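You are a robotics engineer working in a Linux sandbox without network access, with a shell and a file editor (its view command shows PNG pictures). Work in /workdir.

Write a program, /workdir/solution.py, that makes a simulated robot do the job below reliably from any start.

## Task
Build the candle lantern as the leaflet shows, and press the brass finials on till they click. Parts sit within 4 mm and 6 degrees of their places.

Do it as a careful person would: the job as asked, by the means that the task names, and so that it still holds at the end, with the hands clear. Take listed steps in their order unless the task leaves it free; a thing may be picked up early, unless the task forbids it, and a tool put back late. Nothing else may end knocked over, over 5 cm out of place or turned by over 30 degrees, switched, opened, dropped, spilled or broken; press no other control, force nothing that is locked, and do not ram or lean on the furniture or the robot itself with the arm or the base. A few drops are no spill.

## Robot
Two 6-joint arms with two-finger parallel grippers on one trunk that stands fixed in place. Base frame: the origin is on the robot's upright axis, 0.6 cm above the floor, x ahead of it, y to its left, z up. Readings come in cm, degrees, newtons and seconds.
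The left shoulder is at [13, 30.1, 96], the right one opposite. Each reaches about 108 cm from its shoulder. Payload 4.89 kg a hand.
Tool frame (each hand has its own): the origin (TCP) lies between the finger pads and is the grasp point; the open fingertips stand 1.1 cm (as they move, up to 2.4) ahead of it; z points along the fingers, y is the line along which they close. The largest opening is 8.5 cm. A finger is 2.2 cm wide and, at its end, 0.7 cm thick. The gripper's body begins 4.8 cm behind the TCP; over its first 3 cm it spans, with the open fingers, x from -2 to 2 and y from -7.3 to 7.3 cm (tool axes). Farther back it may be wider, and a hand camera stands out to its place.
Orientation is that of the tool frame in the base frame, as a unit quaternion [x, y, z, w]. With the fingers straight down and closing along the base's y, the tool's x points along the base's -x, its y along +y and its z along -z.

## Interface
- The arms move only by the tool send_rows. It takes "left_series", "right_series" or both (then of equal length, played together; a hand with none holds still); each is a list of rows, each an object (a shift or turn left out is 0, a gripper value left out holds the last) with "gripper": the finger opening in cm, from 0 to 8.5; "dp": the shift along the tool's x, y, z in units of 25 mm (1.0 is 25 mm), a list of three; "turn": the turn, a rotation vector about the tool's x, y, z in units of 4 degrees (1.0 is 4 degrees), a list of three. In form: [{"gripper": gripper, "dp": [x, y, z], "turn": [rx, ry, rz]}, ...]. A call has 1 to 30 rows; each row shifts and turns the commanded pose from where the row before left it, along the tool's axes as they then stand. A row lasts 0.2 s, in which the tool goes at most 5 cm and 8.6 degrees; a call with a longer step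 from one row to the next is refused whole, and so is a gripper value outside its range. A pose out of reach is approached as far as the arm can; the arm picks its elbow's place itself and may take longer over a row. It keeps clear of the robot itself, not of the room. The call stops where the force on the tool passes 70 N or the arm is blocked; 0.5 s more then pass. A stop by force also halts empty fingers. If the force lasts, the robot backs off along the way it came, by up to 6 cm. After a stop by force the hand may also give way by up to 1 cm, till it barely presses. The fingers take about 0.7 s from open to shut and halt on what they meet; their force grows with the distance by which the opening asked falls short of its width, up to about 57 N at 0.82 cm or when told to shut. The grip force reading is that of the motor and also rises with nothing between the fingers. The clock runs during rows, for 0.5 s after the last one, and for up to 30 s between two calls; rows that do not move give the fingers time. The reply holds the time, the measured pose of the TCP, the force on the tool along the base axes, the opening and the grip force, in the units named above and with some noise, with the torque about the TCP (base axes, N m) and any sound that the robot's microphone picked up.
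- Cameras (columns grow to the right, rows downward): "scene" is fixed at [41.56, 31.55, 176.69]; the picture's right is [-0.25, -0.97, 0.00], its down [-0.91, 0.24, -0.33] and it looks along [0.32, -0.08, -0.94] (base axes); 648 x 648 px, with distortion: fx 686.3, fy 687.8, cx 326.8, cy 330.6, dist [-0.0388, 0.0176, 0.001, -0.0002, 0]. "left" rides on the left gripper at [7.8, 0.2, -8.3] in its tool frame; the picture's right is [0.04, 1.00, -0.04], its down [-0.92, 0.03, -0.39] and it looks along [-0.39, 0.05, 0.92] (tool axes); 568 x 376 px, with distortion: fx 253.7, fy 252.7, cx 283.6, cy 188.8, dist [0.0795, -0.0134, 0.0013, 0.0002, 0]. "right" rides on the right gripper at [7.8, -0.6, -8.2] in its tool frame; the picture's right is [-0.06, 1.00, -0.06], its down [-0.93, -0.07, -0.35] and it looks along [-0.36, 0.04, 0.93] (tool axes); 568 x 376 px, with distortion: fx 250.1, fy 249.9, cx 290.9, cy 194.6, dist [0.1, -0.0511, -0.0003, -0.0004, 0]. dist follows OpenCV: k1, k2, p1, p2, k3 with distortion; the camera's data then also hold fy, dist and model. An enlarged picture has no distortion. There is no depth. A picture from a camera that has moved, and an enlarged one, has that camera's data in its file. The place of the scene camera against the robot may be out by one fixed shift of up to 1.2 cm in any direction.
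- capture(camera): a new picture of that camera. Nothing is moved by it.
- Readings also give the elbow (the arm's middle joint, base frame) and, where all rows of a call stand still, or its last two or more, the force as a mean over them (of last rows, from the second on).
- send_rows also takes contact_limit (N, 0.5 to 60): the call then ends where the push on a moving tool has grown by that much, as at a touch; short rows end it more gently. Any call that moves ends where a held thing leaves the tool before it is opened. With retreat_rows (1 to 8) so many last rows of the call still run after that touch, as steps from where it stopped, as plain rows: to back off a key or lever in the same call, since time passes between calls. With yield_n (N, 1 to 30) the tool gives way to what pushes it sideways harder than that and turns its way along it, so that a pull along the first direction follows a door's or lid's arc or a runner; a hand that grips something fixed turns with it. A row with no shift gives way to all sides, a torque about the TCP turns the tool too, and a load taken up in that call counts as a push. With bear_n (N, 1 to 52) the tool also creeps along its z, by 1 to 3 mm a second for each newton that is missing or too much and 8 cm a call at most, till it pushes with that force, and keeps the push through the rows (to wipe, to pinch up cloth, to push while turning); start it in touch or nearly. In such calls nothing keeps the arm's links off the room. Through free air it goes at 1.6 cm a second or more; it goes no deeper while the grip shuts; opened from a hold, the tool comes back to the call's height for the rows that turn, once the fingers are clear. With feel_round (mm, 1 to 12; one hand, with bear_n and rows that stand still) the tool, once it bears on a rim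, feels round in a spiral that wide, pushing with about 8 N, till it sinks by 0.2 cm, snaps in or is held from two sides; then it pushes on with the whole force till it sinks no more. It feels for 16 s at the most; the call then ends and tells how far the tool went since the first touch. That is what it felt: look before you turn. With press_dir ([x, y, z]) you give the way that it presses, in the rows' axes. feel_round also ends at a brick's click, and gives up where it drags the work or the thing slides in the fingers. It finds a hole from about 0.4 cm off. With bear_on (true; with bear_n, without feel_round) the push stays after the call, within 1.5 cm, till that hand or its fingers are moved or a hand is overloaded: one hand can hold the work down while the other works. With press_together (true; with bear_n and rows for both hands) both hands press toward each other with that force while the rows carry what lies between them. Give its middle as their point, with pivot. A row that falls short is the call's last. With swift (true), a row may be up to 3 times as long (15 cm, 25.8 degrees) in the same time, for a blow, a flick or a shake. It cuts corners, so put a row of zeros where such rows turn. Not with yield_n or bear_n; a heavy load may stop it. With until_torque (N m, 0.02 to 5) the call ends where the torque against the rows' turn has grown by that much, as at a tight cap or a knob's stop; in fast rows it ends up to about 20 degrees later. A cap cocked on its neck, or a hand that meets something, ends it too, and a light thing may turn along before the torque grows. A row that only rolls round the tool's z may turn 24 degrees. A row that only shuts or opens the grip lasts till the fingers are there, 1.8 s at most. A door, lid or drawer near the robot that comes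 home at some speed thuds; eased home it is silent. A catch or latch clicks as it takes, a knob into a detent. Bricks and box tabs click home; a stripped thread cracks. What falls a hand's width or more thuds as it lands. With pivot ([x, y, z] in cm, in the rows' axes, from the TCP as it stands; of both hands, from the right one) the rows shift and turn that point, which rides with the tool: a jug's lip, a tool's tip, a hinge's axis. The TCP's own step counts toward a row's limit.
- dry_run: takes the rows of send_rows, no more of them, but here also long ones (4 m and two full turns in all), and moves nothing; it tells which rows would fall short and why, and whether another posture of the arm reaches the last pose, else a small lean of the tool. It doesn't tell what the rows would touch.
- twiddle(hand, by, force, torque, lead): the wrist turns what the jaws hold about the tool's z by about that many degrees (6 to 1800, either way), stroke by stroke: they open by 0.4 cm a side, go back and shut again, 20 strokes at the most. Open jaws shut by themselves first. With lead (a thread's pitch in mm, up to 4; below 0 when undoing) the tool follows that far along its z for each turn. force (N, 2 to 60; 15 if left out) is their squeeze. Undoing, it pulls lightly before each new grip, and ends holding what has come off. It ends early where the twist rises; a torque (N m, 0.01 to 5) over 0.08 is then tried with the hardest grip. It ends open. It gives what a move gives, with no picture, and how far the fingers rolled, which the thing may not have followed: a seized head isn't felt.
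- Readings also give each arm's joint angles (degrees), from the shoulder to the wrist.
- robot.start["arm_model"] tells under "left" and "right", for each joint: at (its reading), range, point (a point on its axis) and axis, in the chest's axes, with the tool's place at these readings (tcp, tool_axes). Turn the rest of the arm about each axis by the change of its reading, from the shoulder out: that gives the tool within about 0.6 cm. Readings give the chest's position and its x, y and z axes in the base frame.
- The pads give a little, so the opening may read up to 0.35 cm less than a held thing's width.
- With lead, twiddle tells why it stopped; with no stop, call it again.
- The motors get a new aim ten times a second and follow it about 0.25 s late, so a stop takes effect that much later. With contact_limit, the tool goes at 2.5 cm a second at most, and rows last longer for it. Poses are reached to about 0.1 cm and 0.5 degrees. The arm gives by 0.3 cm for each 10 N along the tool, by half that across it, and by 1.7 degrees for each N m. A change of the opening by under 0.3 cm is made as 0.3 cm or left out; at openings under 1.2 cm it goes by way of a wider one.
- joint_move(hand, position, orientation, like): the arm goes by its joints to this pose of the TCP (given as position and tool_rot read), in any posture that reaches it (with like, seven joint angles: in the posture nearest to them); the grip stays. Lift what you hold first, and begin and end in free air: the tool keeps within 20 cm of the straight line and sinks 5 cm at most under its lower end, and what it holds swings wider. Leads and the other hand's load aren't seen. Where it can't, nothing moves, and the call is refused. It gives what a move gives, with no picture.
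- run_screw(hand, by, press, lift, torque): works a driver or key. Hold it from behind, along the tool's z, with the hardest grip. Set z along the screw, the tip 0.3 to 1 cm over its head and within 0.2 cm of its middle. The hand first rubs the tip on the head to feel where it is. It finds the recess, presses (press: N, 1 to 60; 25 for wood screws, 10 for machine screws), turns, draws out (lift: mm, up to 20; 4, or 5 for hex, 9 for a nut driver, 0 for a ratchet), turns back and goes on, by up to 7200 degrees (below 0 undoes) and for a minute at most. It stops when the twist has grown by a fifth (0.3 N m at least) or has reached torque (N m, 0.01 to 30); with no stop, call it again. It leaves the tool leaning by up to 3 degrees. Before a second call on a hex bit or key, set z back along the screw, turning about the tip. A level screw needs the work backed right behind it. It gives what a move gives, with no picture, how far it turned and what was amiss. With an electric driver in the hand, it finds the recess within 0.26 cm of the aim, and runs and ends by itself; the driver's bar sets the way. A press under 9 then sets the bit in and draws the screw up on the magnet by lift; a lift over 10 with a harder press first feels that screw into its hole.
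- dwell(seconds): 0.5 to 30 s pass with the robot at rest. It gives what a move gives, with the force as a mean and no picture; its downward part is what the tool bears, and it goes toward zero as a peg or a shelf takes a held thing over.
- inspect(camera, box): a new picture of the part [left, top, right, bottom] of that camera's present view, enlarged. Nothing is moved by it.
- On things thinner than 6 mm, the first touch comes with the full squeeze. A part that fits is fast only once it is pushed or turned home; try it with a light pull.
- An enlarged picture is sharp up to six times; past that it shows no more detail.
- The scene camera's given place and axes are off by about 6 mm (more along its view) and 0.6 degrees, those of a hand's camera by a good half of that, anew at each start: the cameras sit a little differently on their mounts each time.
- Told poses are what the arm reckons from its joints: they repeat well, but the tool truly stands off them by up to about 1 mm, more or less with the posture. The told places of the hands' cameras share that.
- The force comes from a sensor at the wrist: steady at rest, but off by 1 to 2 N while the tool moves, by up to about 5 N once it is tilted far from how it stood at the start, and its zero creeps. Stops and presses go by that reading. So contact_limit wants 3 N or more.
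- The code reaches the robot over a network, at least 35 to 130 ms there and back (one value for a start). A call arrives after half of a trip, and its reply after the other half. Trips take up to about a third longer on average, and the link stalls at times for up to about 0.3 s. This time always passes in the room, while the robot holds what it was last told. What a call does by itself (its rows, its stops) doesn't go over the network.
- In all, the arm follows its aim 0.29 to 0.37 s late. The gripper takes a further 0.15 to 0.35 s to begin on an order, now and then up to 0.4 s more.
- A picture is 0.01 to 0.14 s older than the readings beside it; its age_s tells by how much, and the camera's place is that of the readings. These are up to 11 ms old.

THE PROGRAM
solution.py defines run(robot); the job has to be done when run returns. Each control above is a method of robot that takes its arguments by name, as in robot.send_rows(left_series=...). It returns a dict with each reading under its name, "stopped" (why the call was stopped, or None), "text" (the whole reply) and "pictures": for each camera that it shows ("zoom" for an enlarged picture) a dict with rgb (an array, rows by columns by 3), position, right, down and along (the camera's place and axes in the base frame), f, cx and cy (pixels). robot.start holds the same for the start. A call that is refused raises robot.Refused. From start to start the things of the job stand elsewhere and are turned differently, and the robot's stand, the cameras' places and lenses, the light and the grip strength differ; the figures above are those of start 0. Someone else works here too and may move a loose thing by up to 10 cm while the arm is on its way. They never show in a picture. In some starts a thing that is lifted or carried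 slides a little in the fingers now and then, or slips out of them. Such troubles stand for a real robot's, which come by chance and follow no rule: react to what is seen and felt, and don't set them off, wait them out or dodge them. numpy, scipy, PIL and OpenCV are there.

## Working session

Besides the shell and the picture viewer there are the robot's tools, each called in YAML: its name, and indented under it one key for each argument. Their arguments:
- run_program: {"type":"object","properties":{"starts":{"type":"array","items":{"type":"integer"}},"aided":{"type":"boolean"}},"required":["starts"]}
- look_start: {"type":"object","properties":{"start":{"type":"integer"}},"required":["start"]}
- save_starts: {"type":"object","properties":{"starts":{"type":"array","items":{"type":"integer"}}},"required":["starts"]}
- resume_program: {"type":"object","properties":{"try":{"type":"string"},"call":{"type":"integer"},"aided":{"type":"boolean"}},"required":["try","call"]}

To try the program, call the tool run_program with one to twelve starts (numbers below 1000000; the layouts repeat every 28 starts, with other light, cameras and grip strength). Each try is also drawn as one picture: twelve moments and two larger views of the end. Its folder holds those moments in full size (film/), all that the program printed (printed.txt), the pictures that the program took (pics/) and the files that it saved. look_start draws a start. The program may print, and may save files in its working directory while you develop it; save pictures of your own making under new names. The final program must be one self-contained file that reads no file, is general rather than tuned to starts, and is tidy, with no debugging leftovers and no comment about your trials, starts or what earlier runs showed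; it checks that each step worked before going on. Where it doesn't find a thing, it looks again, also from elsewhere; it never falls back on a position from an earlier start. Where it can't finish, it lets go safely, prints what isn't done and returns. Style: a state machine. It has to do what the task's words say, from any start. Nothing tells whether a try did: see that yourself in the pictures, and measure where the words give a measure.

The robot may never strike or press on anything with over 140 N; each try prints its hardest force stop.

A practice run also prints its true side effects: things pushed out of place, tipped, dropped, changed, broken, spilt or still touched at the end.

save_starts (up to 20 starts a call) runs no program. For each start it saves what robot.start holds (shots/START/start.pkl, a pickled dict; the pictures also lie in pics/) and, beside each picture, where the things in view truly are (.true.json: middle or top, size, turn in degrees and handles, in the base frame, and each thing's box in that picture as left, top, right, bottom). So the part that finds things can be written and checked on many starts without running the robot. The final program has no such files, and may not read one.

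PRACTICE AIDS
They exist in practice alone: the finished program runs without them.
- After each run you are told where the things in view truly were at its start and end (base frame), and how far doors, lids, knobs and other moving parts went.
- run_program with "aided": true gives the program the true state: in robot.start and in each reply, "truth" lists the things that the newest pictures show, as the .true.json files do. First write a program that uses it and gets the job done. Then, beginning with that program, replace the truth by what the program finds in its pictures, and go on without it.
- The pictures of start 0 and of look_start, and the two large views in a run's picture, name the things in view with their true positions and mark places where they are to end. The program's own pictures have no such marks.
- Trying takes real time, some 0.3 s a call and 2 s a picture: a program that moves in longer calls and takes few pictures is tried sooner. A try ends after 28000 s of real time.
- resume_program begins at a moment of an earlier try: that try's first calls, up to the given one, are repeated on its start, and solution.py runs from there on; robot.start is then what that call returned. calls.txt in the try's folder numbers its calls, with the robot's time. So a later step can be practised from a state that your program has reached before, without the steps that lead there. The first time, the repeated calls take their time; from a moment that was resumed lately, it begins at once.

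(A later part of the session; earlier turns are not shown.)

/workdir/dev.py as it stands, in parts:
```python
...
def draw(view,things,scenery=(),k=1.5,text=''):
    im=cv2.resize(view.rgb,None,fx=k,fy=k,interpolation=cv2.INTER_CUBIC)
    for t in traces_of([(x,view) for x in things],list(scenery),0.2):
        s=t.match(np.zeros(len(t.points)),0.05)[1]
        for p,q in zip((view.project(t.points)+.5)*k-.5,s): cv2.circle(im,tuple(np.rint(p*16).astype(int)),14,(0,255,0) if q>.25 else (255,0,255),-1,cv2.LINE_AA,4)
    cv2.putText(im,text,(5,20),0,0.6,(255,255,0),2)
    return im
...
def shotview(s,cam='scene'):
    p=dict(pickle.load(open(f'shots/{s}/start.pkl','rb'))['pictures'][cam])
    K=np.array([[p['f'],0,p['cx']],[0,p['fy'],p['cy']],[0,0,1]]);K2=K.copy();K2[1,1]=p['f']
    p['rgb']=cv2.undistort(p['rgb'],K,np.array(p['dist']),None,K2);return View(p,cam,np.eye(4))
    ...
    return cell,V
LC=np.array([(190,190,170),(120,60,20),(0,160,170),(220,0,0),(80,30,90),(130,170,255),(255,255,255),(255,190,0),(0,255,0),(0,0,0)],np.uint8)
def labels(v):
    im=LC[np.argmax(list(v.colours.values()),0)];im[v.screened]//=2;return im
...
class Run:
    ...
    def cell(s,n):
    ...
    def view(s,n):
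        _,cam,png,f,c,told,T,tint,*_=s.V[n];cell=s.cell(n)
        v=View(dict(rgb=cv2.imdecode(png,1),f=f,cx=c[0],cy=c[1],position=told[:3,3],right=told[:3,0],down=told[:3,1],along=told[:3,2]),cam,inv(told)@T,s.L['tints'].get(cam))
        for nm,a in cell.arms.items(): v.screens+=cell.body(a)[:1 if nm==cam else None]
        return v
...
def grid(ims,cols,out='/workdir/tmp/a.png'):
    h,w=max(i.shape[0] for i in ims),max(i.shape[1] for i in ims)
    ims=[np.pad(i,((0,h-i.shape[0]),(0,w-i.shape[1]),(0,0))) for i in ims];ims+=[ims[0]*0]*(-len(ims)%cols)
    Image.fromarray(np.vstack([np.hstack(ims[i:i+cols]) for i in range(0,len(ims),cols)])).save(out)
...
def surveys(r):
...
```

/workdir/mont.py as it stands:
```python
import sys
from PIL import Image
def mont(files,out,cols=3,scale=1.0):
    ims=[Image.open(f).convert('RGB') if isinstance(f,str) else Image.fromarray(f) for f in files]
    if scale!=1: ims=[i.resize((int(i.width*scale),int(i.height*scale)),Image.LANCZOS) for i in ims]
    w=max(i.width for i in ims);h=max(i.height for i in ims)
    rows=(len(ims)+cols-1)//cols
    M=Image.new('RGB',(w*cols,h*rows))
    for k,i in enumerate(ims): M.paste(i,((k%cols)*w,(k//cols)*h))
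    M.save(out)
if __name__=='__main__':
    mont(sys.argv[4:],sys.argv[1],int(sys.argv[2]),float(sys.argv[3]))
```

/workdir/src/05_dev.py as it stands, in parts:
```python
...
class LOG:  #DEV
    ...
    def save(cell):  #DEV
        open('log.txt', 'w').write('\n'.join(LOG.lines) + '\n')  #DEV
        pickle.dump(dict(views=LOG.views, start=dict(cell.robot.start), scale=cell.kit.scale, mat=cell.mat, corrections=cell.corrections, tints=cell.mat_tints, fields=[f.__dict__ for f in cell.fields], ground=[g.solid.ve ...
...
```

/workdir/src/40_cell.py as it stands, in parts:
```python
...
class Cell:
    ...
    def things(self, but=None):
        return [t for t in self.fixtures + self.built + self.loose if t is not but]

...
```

View /workdir/tmp/a.png

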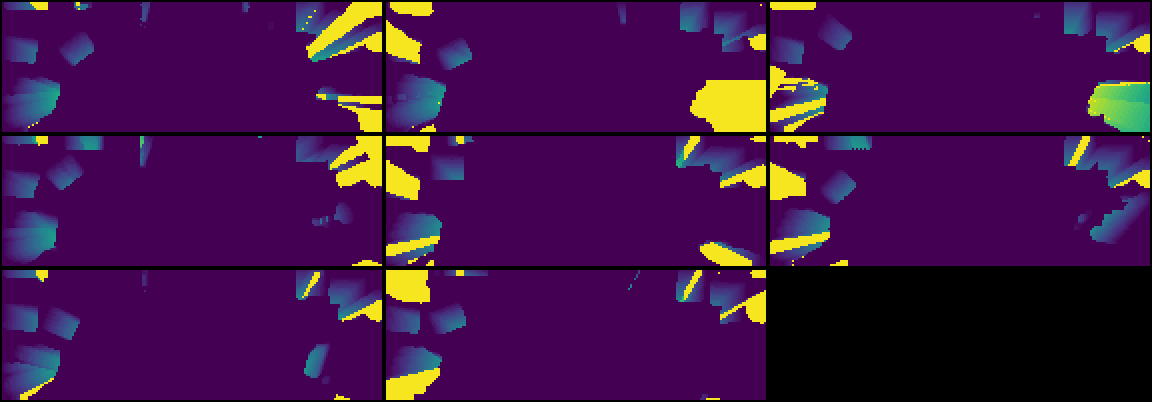

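```bash
cd /workdir && awk '$1<=120' runs/025_start41/log.txt | grep -v '^\S* \S*    >' | cut -c1-1000 | grep -v freer | head -50; cat > tmp/p41.py <<'E'
from dev import *
r=Run(41)
print(r.L['tints'])
b,c,views=next(surveys(r))
v=r.view(52);c=r.cell(52)
grid([v.rgb,draw(v,c.things(),c.things(),1),labels(v),views[1].rgb,draw(views[1],c.things(),c.things(),1),labels(views[1])],3)
E
./py tmp/p41.py
```

```text
0 0 CALIBRATE cpu 1
15 25 READ_LEAFLET cpu 4
18 25 SURVEY cpu 5
37 54 stock 0 [('top', [-13.6, -15.6, 4.5], (0.87, 1408, 0.87, False)), ('candle', [-19.8, 26.6, 3.9], (0.68, 428, 0.27, False)), ('post', [-2.4, 23.5, 6.8], (0.74, 1134, 0.51, False)), ('post', [3.9, 23.5, 6.8], (0.78, 1131, 0.41, False)), ('post', [-2.4, 29.3, 6.8], (0.8, 843, 0.36, False)), ('post', [3.9, 29.3, 6.9], (0.76, 951, 0.33, False)), ('teal', [-0.3, -29.1, 2.2], (0.9, 661, 0.77, False)), ('red', [3.0, -29.1, 2.3], (0.89, 675, 0.74, False)), ('teal', [-7.0, -29.1, 2.3], (0.87, 654, 0.76, False)), ('red', [-10.1, 25.2, 2.3], (0.92, 906, 0.71, False)), ('teal', [-13.7, 26.2, 2.3], (0.93, 773, 0.61, False)), ('red', [6.3, -29.1, 2.3], (0.89, 639, 0.72, False)), ('teal', [-10.3, -29.1, 2.2], (0.89, 633, 0.78, False)), ('red', [-3.4, -30.4, 2.3], (0.88, 617, 0.78, False)), ('finial', [-4.4, 13.9, 1.1], (0.97, 451, 0.82, False)), ('finial', [-11.9, 4.4, 1.1], (0.92, 451, 0.82, False)), ('finial', [-20.1, 12.9, 1.1], (0.94, 421, 0.8, False)), ('finial', [0.7, 34.0, 1.3], (0.84, 18
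43 93 closer candle 3 0.64 [-19.8, 26.61, 0.06, 0.03, 0.13, 98.75]
46 96 wick left 0.009999999776482582
48 99 wick left 0.009999999776482582
50 101 wick left 0.009999999776482582
50 101 PREPARE cpu 62
50 101 PLAN cpu 67
50 101 move left post post [20.25, 1.1] [20.0, 1.8] [5.0, 57.0, 52.0, 129.0, 88.0, -7.0] [18.0, 63.0, 38.0, 122.0, 92.0, 5.0] [-0.36, 0.0, 8.2, 0.0, 160.0, 0.0]
50 101 PICK cpu 68
52 113   refit post 0.25 [0.75, 104.0] [0.03, -0.02, -0.01, 0.09, -0.19, 0.01]
52 113   refit post 0.5 [0.75, 104.0] [0.03, -0.03, -0.01, 0.09, -0.19, 0.01]
52 113   refit post 1.2 [0.75, 104.0] [0.03, -0.03, -0.01, 0.09, -0.19, 0.02]
52 113   colour 0.7 -0.14
52 113 SETBACK the post is not where it was
52 113 RECOVER cpu 68
53 116 SURVEY cpu 68
73 146 stock 18 [('rack', [0.8, 26.4, 1.0], (0.79, 569, 0.4, False))] []
79 183 closer candle 3 0.64 [-19.78, 26.61, 7.72, -136.35, 117.45, 0.04]
79 183 PREPARE cpu 98
79 183 PLAN cpu 104
79 183 move left post post [20.16, 1.1] [20.0, 1.8] [5.0, 57.0, 52.0, 129.0, 87.0, -7.0] [18.0, 64.0, 38.0, 122.0, 92.0, 4.0] [-0.36, 0.0, 8.2, 0.0, 160.0, 0.0]
79 183 PICK cpu 104
81 195   refit post 0.25 [0.76, 104.0] [0.04, -0.07, 0.02, 0.1, -0.15, 0.08]
81 195   refit post 0.5 [0.76, 104.0] [0.04, -0.07, 0.02, 0.1, -0.15, 0.06]
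81 195   refit post 1.2 [0.76, 104.0] [0.04, -0.07, 0.02, 0.1, -0.14, 0.09]
81 195   colour 0.71 -0.14
81 195 SETBACK the post is not where it was
81 195 RECOVER cpu 105
82 199 SURVEY cpu 105
101 225 likeliest [0.23, -0.24] [0.25, -1.01] [0.24, -1.01] [0.25, -1.02]
101 225 stock 15 [('finial', [44.5, -14.8, 0.6], (0.82, 34, 0.82, False))] [('post', (0.79, 1265, 0.15, False)), ('post', (0.76, 1458, 0.09, False)), ('finial', (0.57, 280, -0.06, False)), ('post', (0.32, 470, 0.18, False)), ('post', (0.24, 407, 0.23, False)), ('post', (0.33, 406, 0.18, False)), ('post', (0.19, 426, 0.21, False)), ('post', (0.43, 902, 0.25, False)), ('post', (0.21, 446, -0.16, True)), ('post', (0.35, 348, 0.19, False)), ('post', (0.27, 354, 0.27, False)), ('post', (0.32, 725, 0.24, False)), ('post', (0.41, 813, 0.25, False)), ('post', (0.3, 661, 0.16, True)), ('post', (0.26, 636, 0.32, False)), ('post', (0.22, 300, 0.81, False))]
107 264 closer post 3 0.66 [-2.4, 23.47, 2.18, -0.01, -0.08, 90.13]
114 279 closer post 3 0.7 [3.93, 23.43, 2.18, 0.06, -0.08, -89.94]
114 279 closer finial 0 0.0 [44.93, -13.9, -0.09, 55.83, -17.45, -16.97]
114 279 PREPARE cpu 163
114 279 PLAN cpu 171
114 279 move left post post [20.02, 1.8] [20.0, 1.8] [5.0, 47.0, 70.0, 137.0, 87.0, -8.0] [18.0, 63.0, 39.0, 122.0, 92.0, 4.0] [-0.52, 0.0, 8.63, 0.0, 160.0, 0.0]
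114 279 PICK cpu 171
116 295   refit post 0.25 [0.69, 143.0] [0.02, -0.02, -0.07, -0.17, 0.07, 0.18]
116 295   refit post 0.5 [0.69, 143.0] [0.02, -0.02, -0.07, -0.18, 0.07, 0.18]
116 295   refit post 1.2 [0.69, 143.0] [0.02, -0.02, -0.07, -0.18, 0.07, 0.16]
116 295   colour 0.66 -0.16
116 295 SETBACK the post is not where it was
116 295 RECOVER cpu 171
117 298 SURVEY cpu 171
{'left': array([0.   , 0.   , 5.563], dtype=float32), 'scene': array([ 0.077, -0.119,  5.203], dtype=float32), 'right': array([ 0.101, -0.101,  5.271], dtype=float32)}Traceback (most recent call last):
  File "/workdir/tmp/p41.py", line 6, in <module>
    grid([v.rgb,draw(v,c.things(),c.things(),1),labels(v),views[1].rgb,draw(views[1],c.things(),c.things(),1),labels(views[1])],3)
                                                ~~~~~~^^^
  File "/workdir/dev.py", line 66, in labels
    im=LC[np.argmax(list(v.colours.values()),0)];im[v.screened]//=2;return im
       ~~^^^^^^^^^^^^^^^^^^^^^^^^^^^^^^^^^^^^^^^
IndexError: index 10 is out of bounds for axis 0 with size 10
```

View /workdir/tmp/a.png

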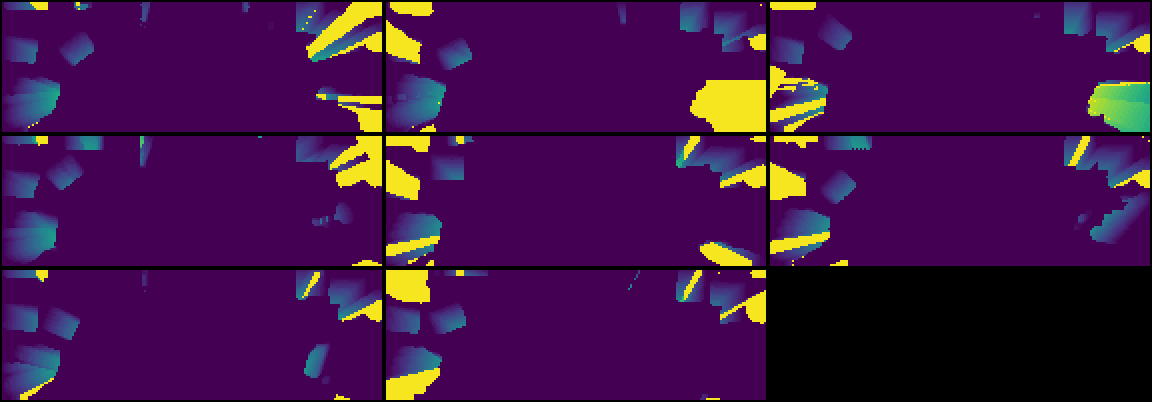

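```bash
cd /workdir && sed -i 's/(0,255,0),(0,0,0)\]/(0,255,0),(0,0,0),(255,0,255)]/' dev.py && sed -i 's/^grid.*/grid([r.view(n).rgb for n in sorted(r.V)[1:4]]+[v.rgb,views[1].rgb,labels(views[1])]+[r.view(n).rgb for n in (39,46,48)],3)/' tmp/p41.py && ./py tmp/p41.py && cat src/50_setup.py
```

```text
{'left': array([0.   , 0.   , 5.563], dtype=float32), 'scene': array([ 0.077, -0.119,  5.203], dtype=float32), 'right': array([ 0.101, -0.101,  5.271], dtype=float32)}

# ---------------------------------------------------------------- finding the base, calibrating the cameras

DESK_HEIGHT = 77.0  # only where the search for the base begins; the cameras measure the true height
DESK = (-42, 70), (-120, 120)  # ranges of x and y about the base within which the arms keep above the desk


def ring_candidates(view, height):
    """Places at this height where a bright ring lies on a darker ground, the likeliest first."""
    step, corner = 0.2, np.array([45.0, -45.0])
    grid = np.mgrid[0:375, 0:700].transpose(1, 2, 0) * step + corner
    pixels = view.project(np.dstack([grid, np.full(grid.shape[:2], height)]))
    green = np.log(sample(cv2.GaussianBlur(view.rgb[..., 1].astype(np.float32), (0, 0), 0.6), pixels) + 10)
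    bright = cv2.dilate(green, np.ones((3, 3)))

    def at(image, radius, angle):
        return np.roll(image, np.rint(-radius / step * np.array([math.cos(angle), math.sin(angle)])).astype(int), (0, 1))

    score = sum((at(bright, 2.65, a) - np.maximum(at(bright, 1.7, a), at(bright, 3.6, a))).clip(-0.3, 0.3)
                for a in np.arange(24) * math.pi / 12)
    score = cv2.GaussianBlur(score, (0, 0), 1)
    peaks = np.argwhere((score == ndimage.maximum_filter(score, 15)) & (score > 1.5))
    peaks = sorted(peaks, key=lambda peak: -score[tuple(peak)])[:3]
    return [np.r_[grid[tuple(peak)], height] for peak in peaks]


def find_base(view, kit, height):
    """The bare base in a view, by its brass ring and its sockets; its upper face is near the given height."""
    grey = view.rgb.mean(2, dtype=np.float32)
    sockets = np.vstack([square(0.4, 0, a * kit.pitch, b * kit.pitch) for a, b in QUADRANTS])
    for ring in ring_candidates(view, height + kit.ring_height):
        poses = [pose(ring - kit.ring_height * EZ, rot(EZ, yaw)) for yaw in range(-45, 45, 2)]
        dark = sample(grey, view.project(np.array([apply(T, sockets) for T in poses])), 255).mean(1)
        base = Thing(kit.solids["base"], poses[dark.argmin()], "base", rest=UPRIGHT)
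        if fit_by_sight(base, view):
            return base
    return None


def fit_by_sight(base, view):
    """Fits the base to one view, with most play along the line of sight."""
    sight = base.T[:3, 3] - view.T[:3, 3]
    frame = pose(base.T[:3, 3], turn_onto(EZ, sight))
    play = Play([base], (1, 1, 0.06 * np.linalg.norm(sight)), 2.5, frame)
    fit([(base, view)], [play], [], (1.2, 0.5, 0.2))
    support, count = edge_support(base, [view], [])
    return support > 0.7 and count > 100


def sight_pads(cell, arm):
    """Corrects the place of a hand's camera by its picture of the finger pads."""
    marks = Thing(pads(arm.width), arm.at)
    view = cell.look(arm.name, outline([marks]))
    view.screens = []
    fit([(marks, view)], [Play([view], 0.5, 0.1)], [], (1.2, 0.5, 0.2))
    if edge_support(marks, [view], [])[0] < 0.45:
        return []
    cell.corrections[arm.name] = inv(view.told) @ view.T
    return [(marks, view)]


def slab(cell, x, y, z):
    return Thing(Solid([(block(x, y, z), "")], spacing=20), cell.mat)


def set_base(cell, base):
    """Takes the base as standing level there, and the mat's frame from it."""
    base.T = pose(base.T[:3, 3], rot(EZ, heading(base.T[:3, 0])))
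    cell.built = [base]
    cell.mat = shifted(base.T, -cell.kit.base_height * EZ)
    cell.ground = [slab(cell, *DESK, (-40, 0))]


def first_sight(cell):
    """Finds the base roughly; if the scene camera does not show it, the hands draw back and look too."""
    for attempt in range(3):
        for camera in ("scene",) + HANDS:
            view = cell.look(camera)
            base = find_base(view, cell.kit, DESK_HEIGHT + cell.kit.base_height)
            if base is not None:
                sight = base.T[:3, 3] - view.T[:3, 3]
                base.T = shifted(base.T, sight * (DESK_HEIGHT + cell.kit.base_height - base.T[2, 3]) / sight[2])
                return set_base(cell, base)
        for arm in cell.arms.values():
            side = arm.kin.side
            T = pose((45 + 8 * attempt, 15 + side * (42 - 10 * attempt), 112), tool_down(-25 * side, 25, -25 * side))
            arm.follow(arm.swing(arm.aim, T) + [T])
    raise Setback("the lantern's base was not found")


def learn_tint(cell, view):
    """Notes the colour in which this camera shows the mat around the base."""
    points = apply(cell.mat, np.array([(x, y, 0) for x in np.arange(-13, 7, 0.5) for y in np.arange(-13, 13, 0.5)]))
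    points = points[view.shows(view.project(points)) & ~view.hidden(points, [Thing(cell.base.solid, cell.base.T, fuzz=1)])]
    tint = tints(sample(cv2.blur(view.rgb, (3, 3)), view.project(points)[None])[0])
    similar = abs(tint[:, None, :2] - tint[:, :2]).max(2) < 0.02
    tint = tint[similar[similar.sum(1).argmax()]]
    cell.mat_tints[view.camera] = np.r_[np.median(tint[:, :2], 0), np.percentile(tint[:, 2], 75)].astype(np.float32)


def calibrate(cell, attempt):
    """Measures the base's place, the parts' scale and the true places of all three cameras."""
    arm = min(cell.arms.values(), key=lambda a: np.linalg.norm(cell.mat[:3, 3] - a.kin.origin) - 5 * a.kin.side)
    pairs, views, poses = [], [], []
    for direction in ((-0.3, 0, 1), (-0.4, -0.6, 1), (-0.2, 0.6, 1), (-0.9, 0, 1), (-0.6, 0.3, 1)):
        T = cell.vantage(arm, cell.base.T[:3, 3], 32, cell.mat[:3, :3] @ rot(EZ, wrap(35 * attempt, 120)) @ direction)
        if T is None:
            continue
        cell.go(arm, shifted(T, max(cell.table + 19 - T[2, 3], 0) * EZ))
        pairs += sight_pads(cell, arm)
        view = cell.look(arm.name, outline(cell.built), 2 if views else 5)
        base = find_base(view, cell.kit, cell.base.T[2, 3])
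        if base is not None:
            views.append(view)
            poses.append(inv(view.T) @ base.T)
            set_base(cell, base)
        if len(views) >= 3 and pairs:
            break
    else:
        raise Setback("the hand camera did not show the base and the fingers")
    every = views + [view for _, view in pairs]
    for view in every:
        view.T = view.told @ cell.corrections[arm.name]
    rows = np.vstack([np.column_stack([np.eye(3), -v.T[:3, :3] @ T[:3, 3]]) for v, T in zip(views, poses)])
    *place, scale = np.linalg.lstsq(rows, np.concatenate([v.T[:3, 3] for v in views]), rcond=None)[0]
    base = cell.base.at(pose(place, cell.base.T[:3, :3]))
    for reach in (0.5, 0.25, 0.15, 0.15):
        base.solid = Kit(scale).solids["base"]
        growth = Growth(base, 0.02)
        plays = [Play([base], 0.5, (0, 0, 1)), Play(every, 0.3, 0.5), growth]
        fit(pairs + [(base, view) for view in views], plays, [], (reach,))
        scale *= growth.factor
    cell.kit = Kit(scale)
    base.solid = cell.kit.solids["base"]
    if min(edge_support(base, [view], [])[0] for view in views) < 0.7:
        raise Setback("the views of the base do not agree")
    cell.corrections[arm.name] = inv(views[0].told) @ views[0].T
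    set_base(cell, base)
    learn_tint(cell, views[0])
    return arm


def calibrate_onlooker(cell, camera):
    """Corrects another camera's place by its picture of the measured base."""
    pairs = sight_pads(cell, cell.arms[camera]) if camera in cell.arms else []
    view = cell.look(camera, outline([cell.base]), 3)
    every = [view] + [v for _, v in pairs]
    play = Play(every, 0.1, 0.7, pairs[0][0].T) if pairs else Play(every, 1.0, 0.7)
    fit([(cell.base, view)], [play], [], (3.5, 1.2, 0.4))
    fit(pairs + [(cell.base, view)], [play], [], (0.25, 0.15))
    support, count = edge_support(cell.base, [view], [])
    if support < 0.6 or count < 80:
        return False
    cell.corrections[camera] = inv(view.told) @ view.T
    learn_tint(cell, view)
    return True
```

View /workdir/tmp/a.png

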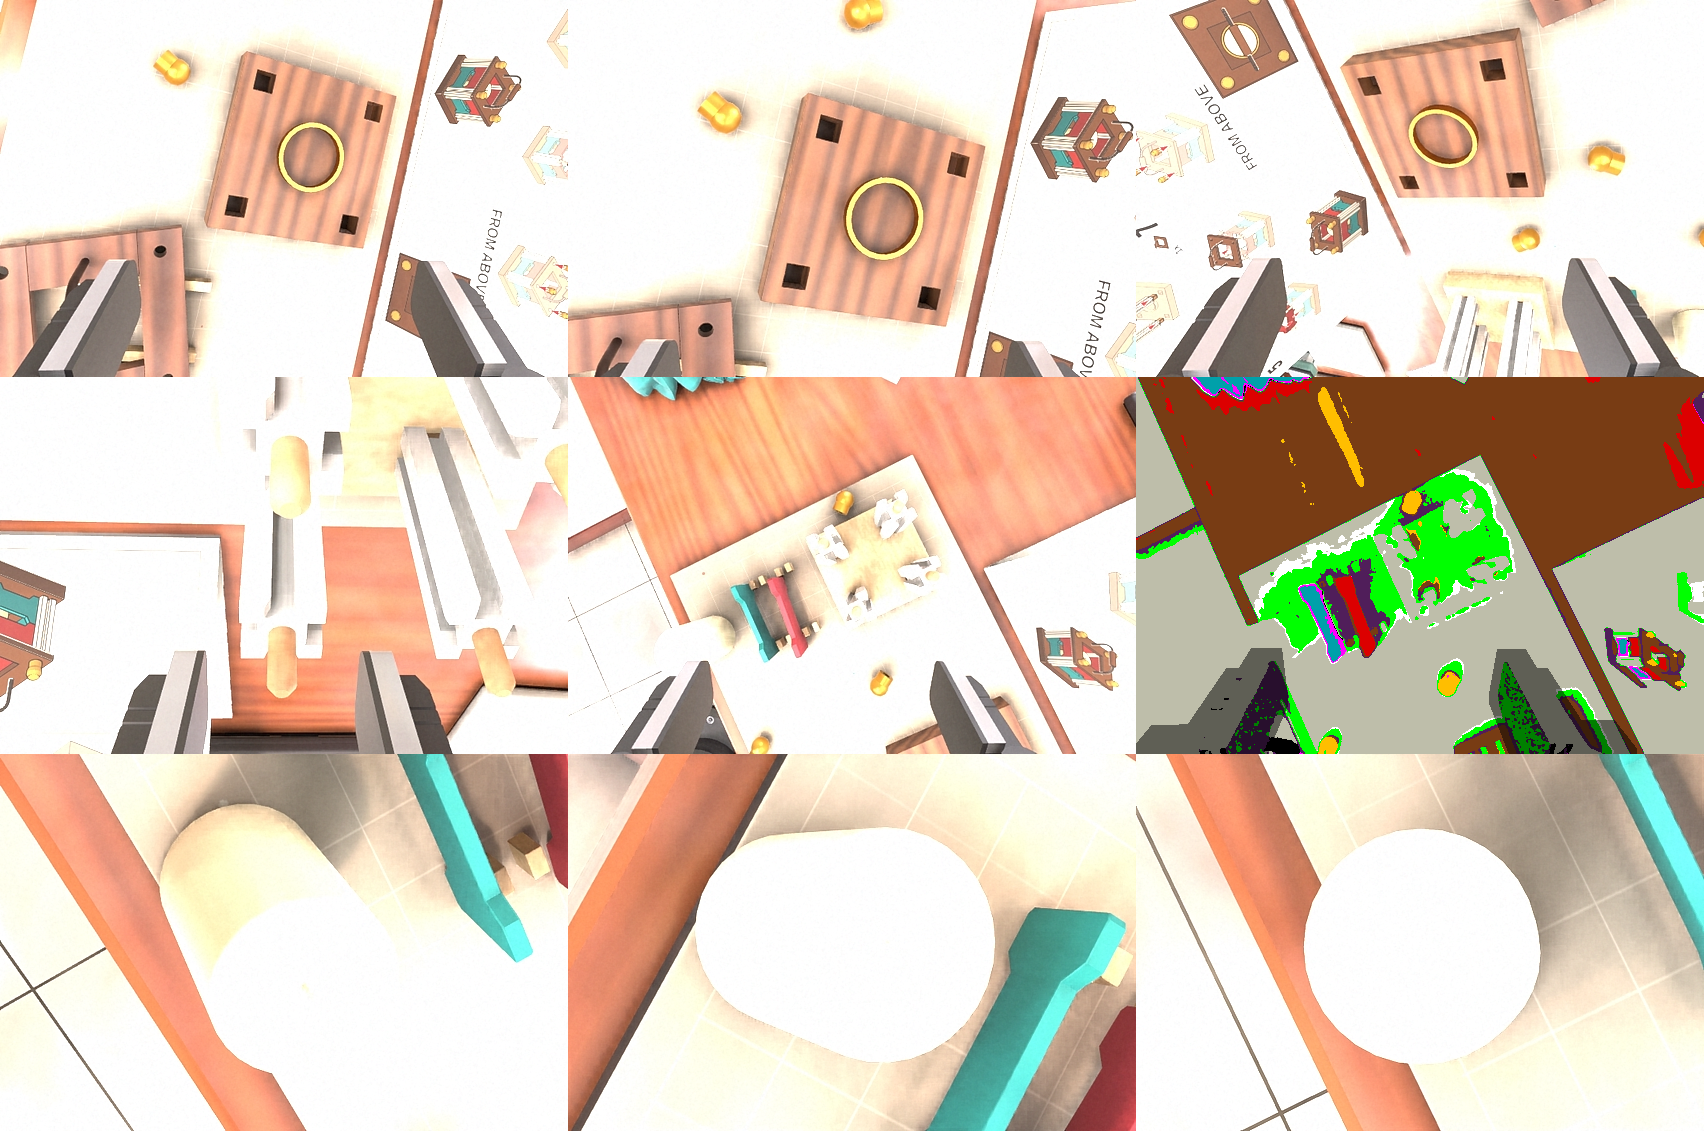

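save_starts:
  starts: [56,58,59,60,61,62,63,64,65,66,67,68,69,70,71,72,73,84,85,86]

```text
shots/56: start.pkl, pics/000_scene.true.json, pics/000_right.true.json, pics/000_left.true.json
shots/58: start.pkl, pics/000_scene.true.json, pics/000_right.true.json, pics/000_left.true.json
shots/59: start.pkl, pics/000_scene.true.json, pics/000_right.true.json, pics/000_left.true.json
shots/60: start.pkl, pics/000_scene.true.json, pics/000_right.true.json, pics/000_left.true.json
shots/61: start.pkl, pics/000_scene.true.json, pics/000_right.true.json, pics/000_left.true.json
shots/62: start.pkl, pics/000_scene.true.json, pics/000_right.true.json, pics/000_left.true.json
shots/63: start.pkl, pics/000_scene.true.json, pics/000_right.true.json, pics/000_left.true.json
shots/64: start.pkl, pics/000_scene.true.json, pics/000_right.true.json, pics/000_left.true.json
shots/65: start.pkl, pics/000_scene.true.json, pics/000_right.true.json, pics/000_left.true.json
shots/66: start.pkl, pics/000_scene.true.json, pics/000_right.true.json, pics/000_left.true.json
shots/67: start.pkl, pics/000_scene.true.json, pics/000_right.true.json, pics/000_left.true.json
shots/68: start.pkl, pics/000_scene.true.json, pics/000_right.true.json, pics/000_left.true.json
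shots/69: start.pkl, pics/000_scene.true.json, pics/000_right.true.json, pics/000_left.true.json
shots/70: start.pkl, pics/000_scene.true.json, pics/000_right.true.json, pics/000_left.true.json
shots/71: start.pkl, pics/000_scene.true.json, pics/000_right.true.json, pics/000_left.true.json
shots/72: start.pkl, pics/000_scene.true.json, pics/000_right.true.json, pics/000_left.true.json
shots/73: start.pkl, pics/000_scene.true.json, pics/000_right.true.json, pics/000_left.true.json
shots/84: start.pkl, pics/000_scene.true.json, pics/000_right.true.json, pics/000_left.true.json
shots/85: start.pkl, pics/000_scene.true.json, pics/000_right.true.json, pics/000_left.true.json
shots/86: start.pkl, pics/000_scene.true.json, pics/000_right.true.json, pics/000_left.true.json
```

save_starts:
  starts: [87,88,89,90,91,92,93,94,95,96,97,98,99,100,101,112,113,114,115,116]

```text
shots/87: start.pkl, pics/000_scene.true.json, pics/000_right.true.json, pics/000_left.true.json
shots/88: start.pkl, pics/000_scene.true.json, pics/000_right.true.json, pics/000_left.true.json
shots/89: start.pkl, pics/000_scene.true.json, pics/000_right.true.json, pics/000_left.true.json
shots/90: start.pkl, pics/000_scene.true.json, pics/000_right.true.json, pics/000_left.true.json
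shots/91: start.pkl, pics/000_scene.true.json, pics/000_right.true.json, pics/000_left.true.json
shots/92: start.pkl, pics/000_scene.true.json, pics/000_right.true.json, pics/000_left.true.json
shots/93: start.pkl, pics/000_scene.true.json, pics/000_right.true.json, pics/000_left.true.json
shots/94: start.pkl, pics/000_scene.true.json, pics/000_right.true.json, pics/000_left.true.json
shots/95: start.pkl, pics/000_scene.true.json, pics/000_right.true.json, pics/000_left.true.json
shots/96: start.pkl, pics/000_scene.true.json, pics/000_right.true.json, pics/000_left.true.json
shots/97: start.pkl, pics/000_scene.true.json, pics/000_right.true.json, pics/000_left.true.json
shots/98: start.pkl, pics/000_scene.true.json, pics/000_right.true.json, pics/000_left.true.json
shots/99: start.pkl, pics/000_scene.true.json, pics/000_right.true.json, pics/000_left.true.json
shots/100: start.pkl, pics/000_scene.true.json, pics/000_right.true.json, pics/000_left.true.json
shots/101: start.pkl, pics/000_scene.true.json, pics/000_right.true.json, pics/000_left.true.json
shots/112: start.pkl, pics/000_scene.true.json, pics/000_right.true.json, pics/000_left.true.json
shots/113: start.pkl, pics/000_scene.true.json, pics/000_right.true.json, pics/000_left.true.json
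shots/114: start.pkl, pics/000_scene.true.json, pics/000_right.true.json, pics/000_left.true.json
shots/115: start.pkl, pics/000_scene.true.json, pics/000_right.true.json, pics/000_left.true.json
shots/116: start.pkl, pics/000_scene.true.json, pics/000_right.true.json, pics/000_left.true.json
```

save_starts:
  starts: [117,118,119,120,121,122,123,124,125,126,127,128,129,140,141,142,143,144,145,146]

```text
shots/117: start.pkl, pics/000_scene.true.json, pics/000_right.true.json, pics/000_left.true.json
shots/118: start.pkl, pics/000_scene.true.json, pics/000_right.true.json, pics/000_left.true.json
shots/119: start.pkl, pics/000_scene.true.json, pics/000_right.true.json, pics/000_left.true.json
shots/120: start.pkl, pics/000_scene.true.json, pics/000_right.true.json, pics/000_left.true.json
shots/121: start.pkl, pics/000_scene.true.json, pics/000_right.true.json, pics/000_left.true.json
shots/122: start.pkl, pics/000_scene.true.json, pics/000_right.true.json, pics/000_left.true.json
shots/123: start.pkl, pics/000_scene.true.json, pics/000_right.true.json, pics/000_left.true.json
shots/124: start.pkl, pics/000_scene.true.json, pics/000_right.true.json, pics/000_left.true.json
shots/125: start.pkl, pics/000_scene.true.json, pics/000_right.true.json, pics/000_left.true.json
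shots/126: start.pkl, pics/000_scene.true.json, pics/000_right.true.json, pics/000_left.true.json
shots/127: start.pkl, pics/000_scene.true.json, pics/000_right.true.json, pics/000_left.true.json
shots/128: start.pkl, pics/000_scene.true.json, pics/000_right.true.json, pics/000_left.true.json
shots/129: start.pkl, pics/000_scene.true.json, pics/000_right.true.json, pics/000_left.true.json
shots/140: start.pkl, pics/000_scene.true.json, pics/000_right.true.json, pics/000_left.true.json
shots/141: start.pkl, pics/000_scene.true.json, pics/000_right.true.json, pics/000_left.true.json
shots/142: start.pkl, pics/000_scene.true.json, pics/000_right.true.json, pics/000_left.true.json
shots/143: start.pkl, pics/000_scene.true.json, pics/000_right.true.json, pics/000_left.true.json
shots/144: start.pkl, pics/000_scene.true.json, pics/000_right.true.json, pics/000_left.true.json
shots/145: start.pkl, pics/000_scene.true.json, pics/000_right.true.json, pics/000_left.true.json
shots/146: start.pkl, pics/000_scene.true.json, pics/000_right.true.json, pics/000_left.true.json
```

```bash
cd /workdir && cat > tmp/expo.py <<'E'
from dev import *
S={int(os.path.basename(os.path.dirname(f))):pickle.load(open(f,'rb')) for f in glob.glob('shots/*/start.pkl')}
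S[41]=Run(41).L['start']
print(len(S));ims=[]
for cam in ('scene','left','right'):
    m={s:(float(np.median(d['pictures'][cam]['rgb'].mean(2))),float((d['pictures'][cam]['rgb'].min(2)>248).mean())) for s,d in S.items()}
    o=sorted(m,key=lambda s:m[s][0]);o2=sorted(m,key=lambda s:-m[s][1])
    print(cam,'dark',[(s,round(m[s][0])) for s in o[:5]],'median',round(m[o[len(o)//2]][0]),'clip',[(s,round(m[s][1],2)) for s in o2[:10]])
    for s in o[:2]+o2[:5]:
        im=cv2.resize(S[s]['pictures'][cam]['rgb'],(250,250 if cam=='scene' else 166),interpolation=cv2.INTER_AREA);cv2.putText(im,f'{s}',(5,15),0,.5,(255,0,255),2);ims.append(im)
Image.fromarray(np.vstack([np.hstack(ims[i:i+7]) for i in (0,7,14)])).save('tmp/a.png')
E
./py tmp/expo.py
```

```text
98
scene dark [(13, 103), (3, 110), (121, 110), (35, 111), (126, 112)] median 130 clip [(144, 0.05), (11, 0.04), (92, 0.04), (1, 0.03), (123, 0.03), (100, 0.02), (68, 0.02), (72, 0.02), (4, 0.02), (120, 0.02)]
left dark [(63, 90), (101, 91), (15, 101), (119, 105), (145, 106)] median 133 clip [(41, 0.4), (112, 0.06), (67, 0.05), (72, 0.04), (4, 0.03), (99, 0.03), (36, 0.02), (2, 0.02), (126, 0.02), (73, 0.02)]
right dark [(43, 100), (36, 103), (96, 106), (69, 107), (10, 108)] median 133 clip [(4, 0.08), (7, 0.06), (112, 0.06), (73, 0.02), (127, 0.02), (89, 0.02), (3, 0.02), (70, 0.02), (33, 0.01), (121, 0.01)]
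```

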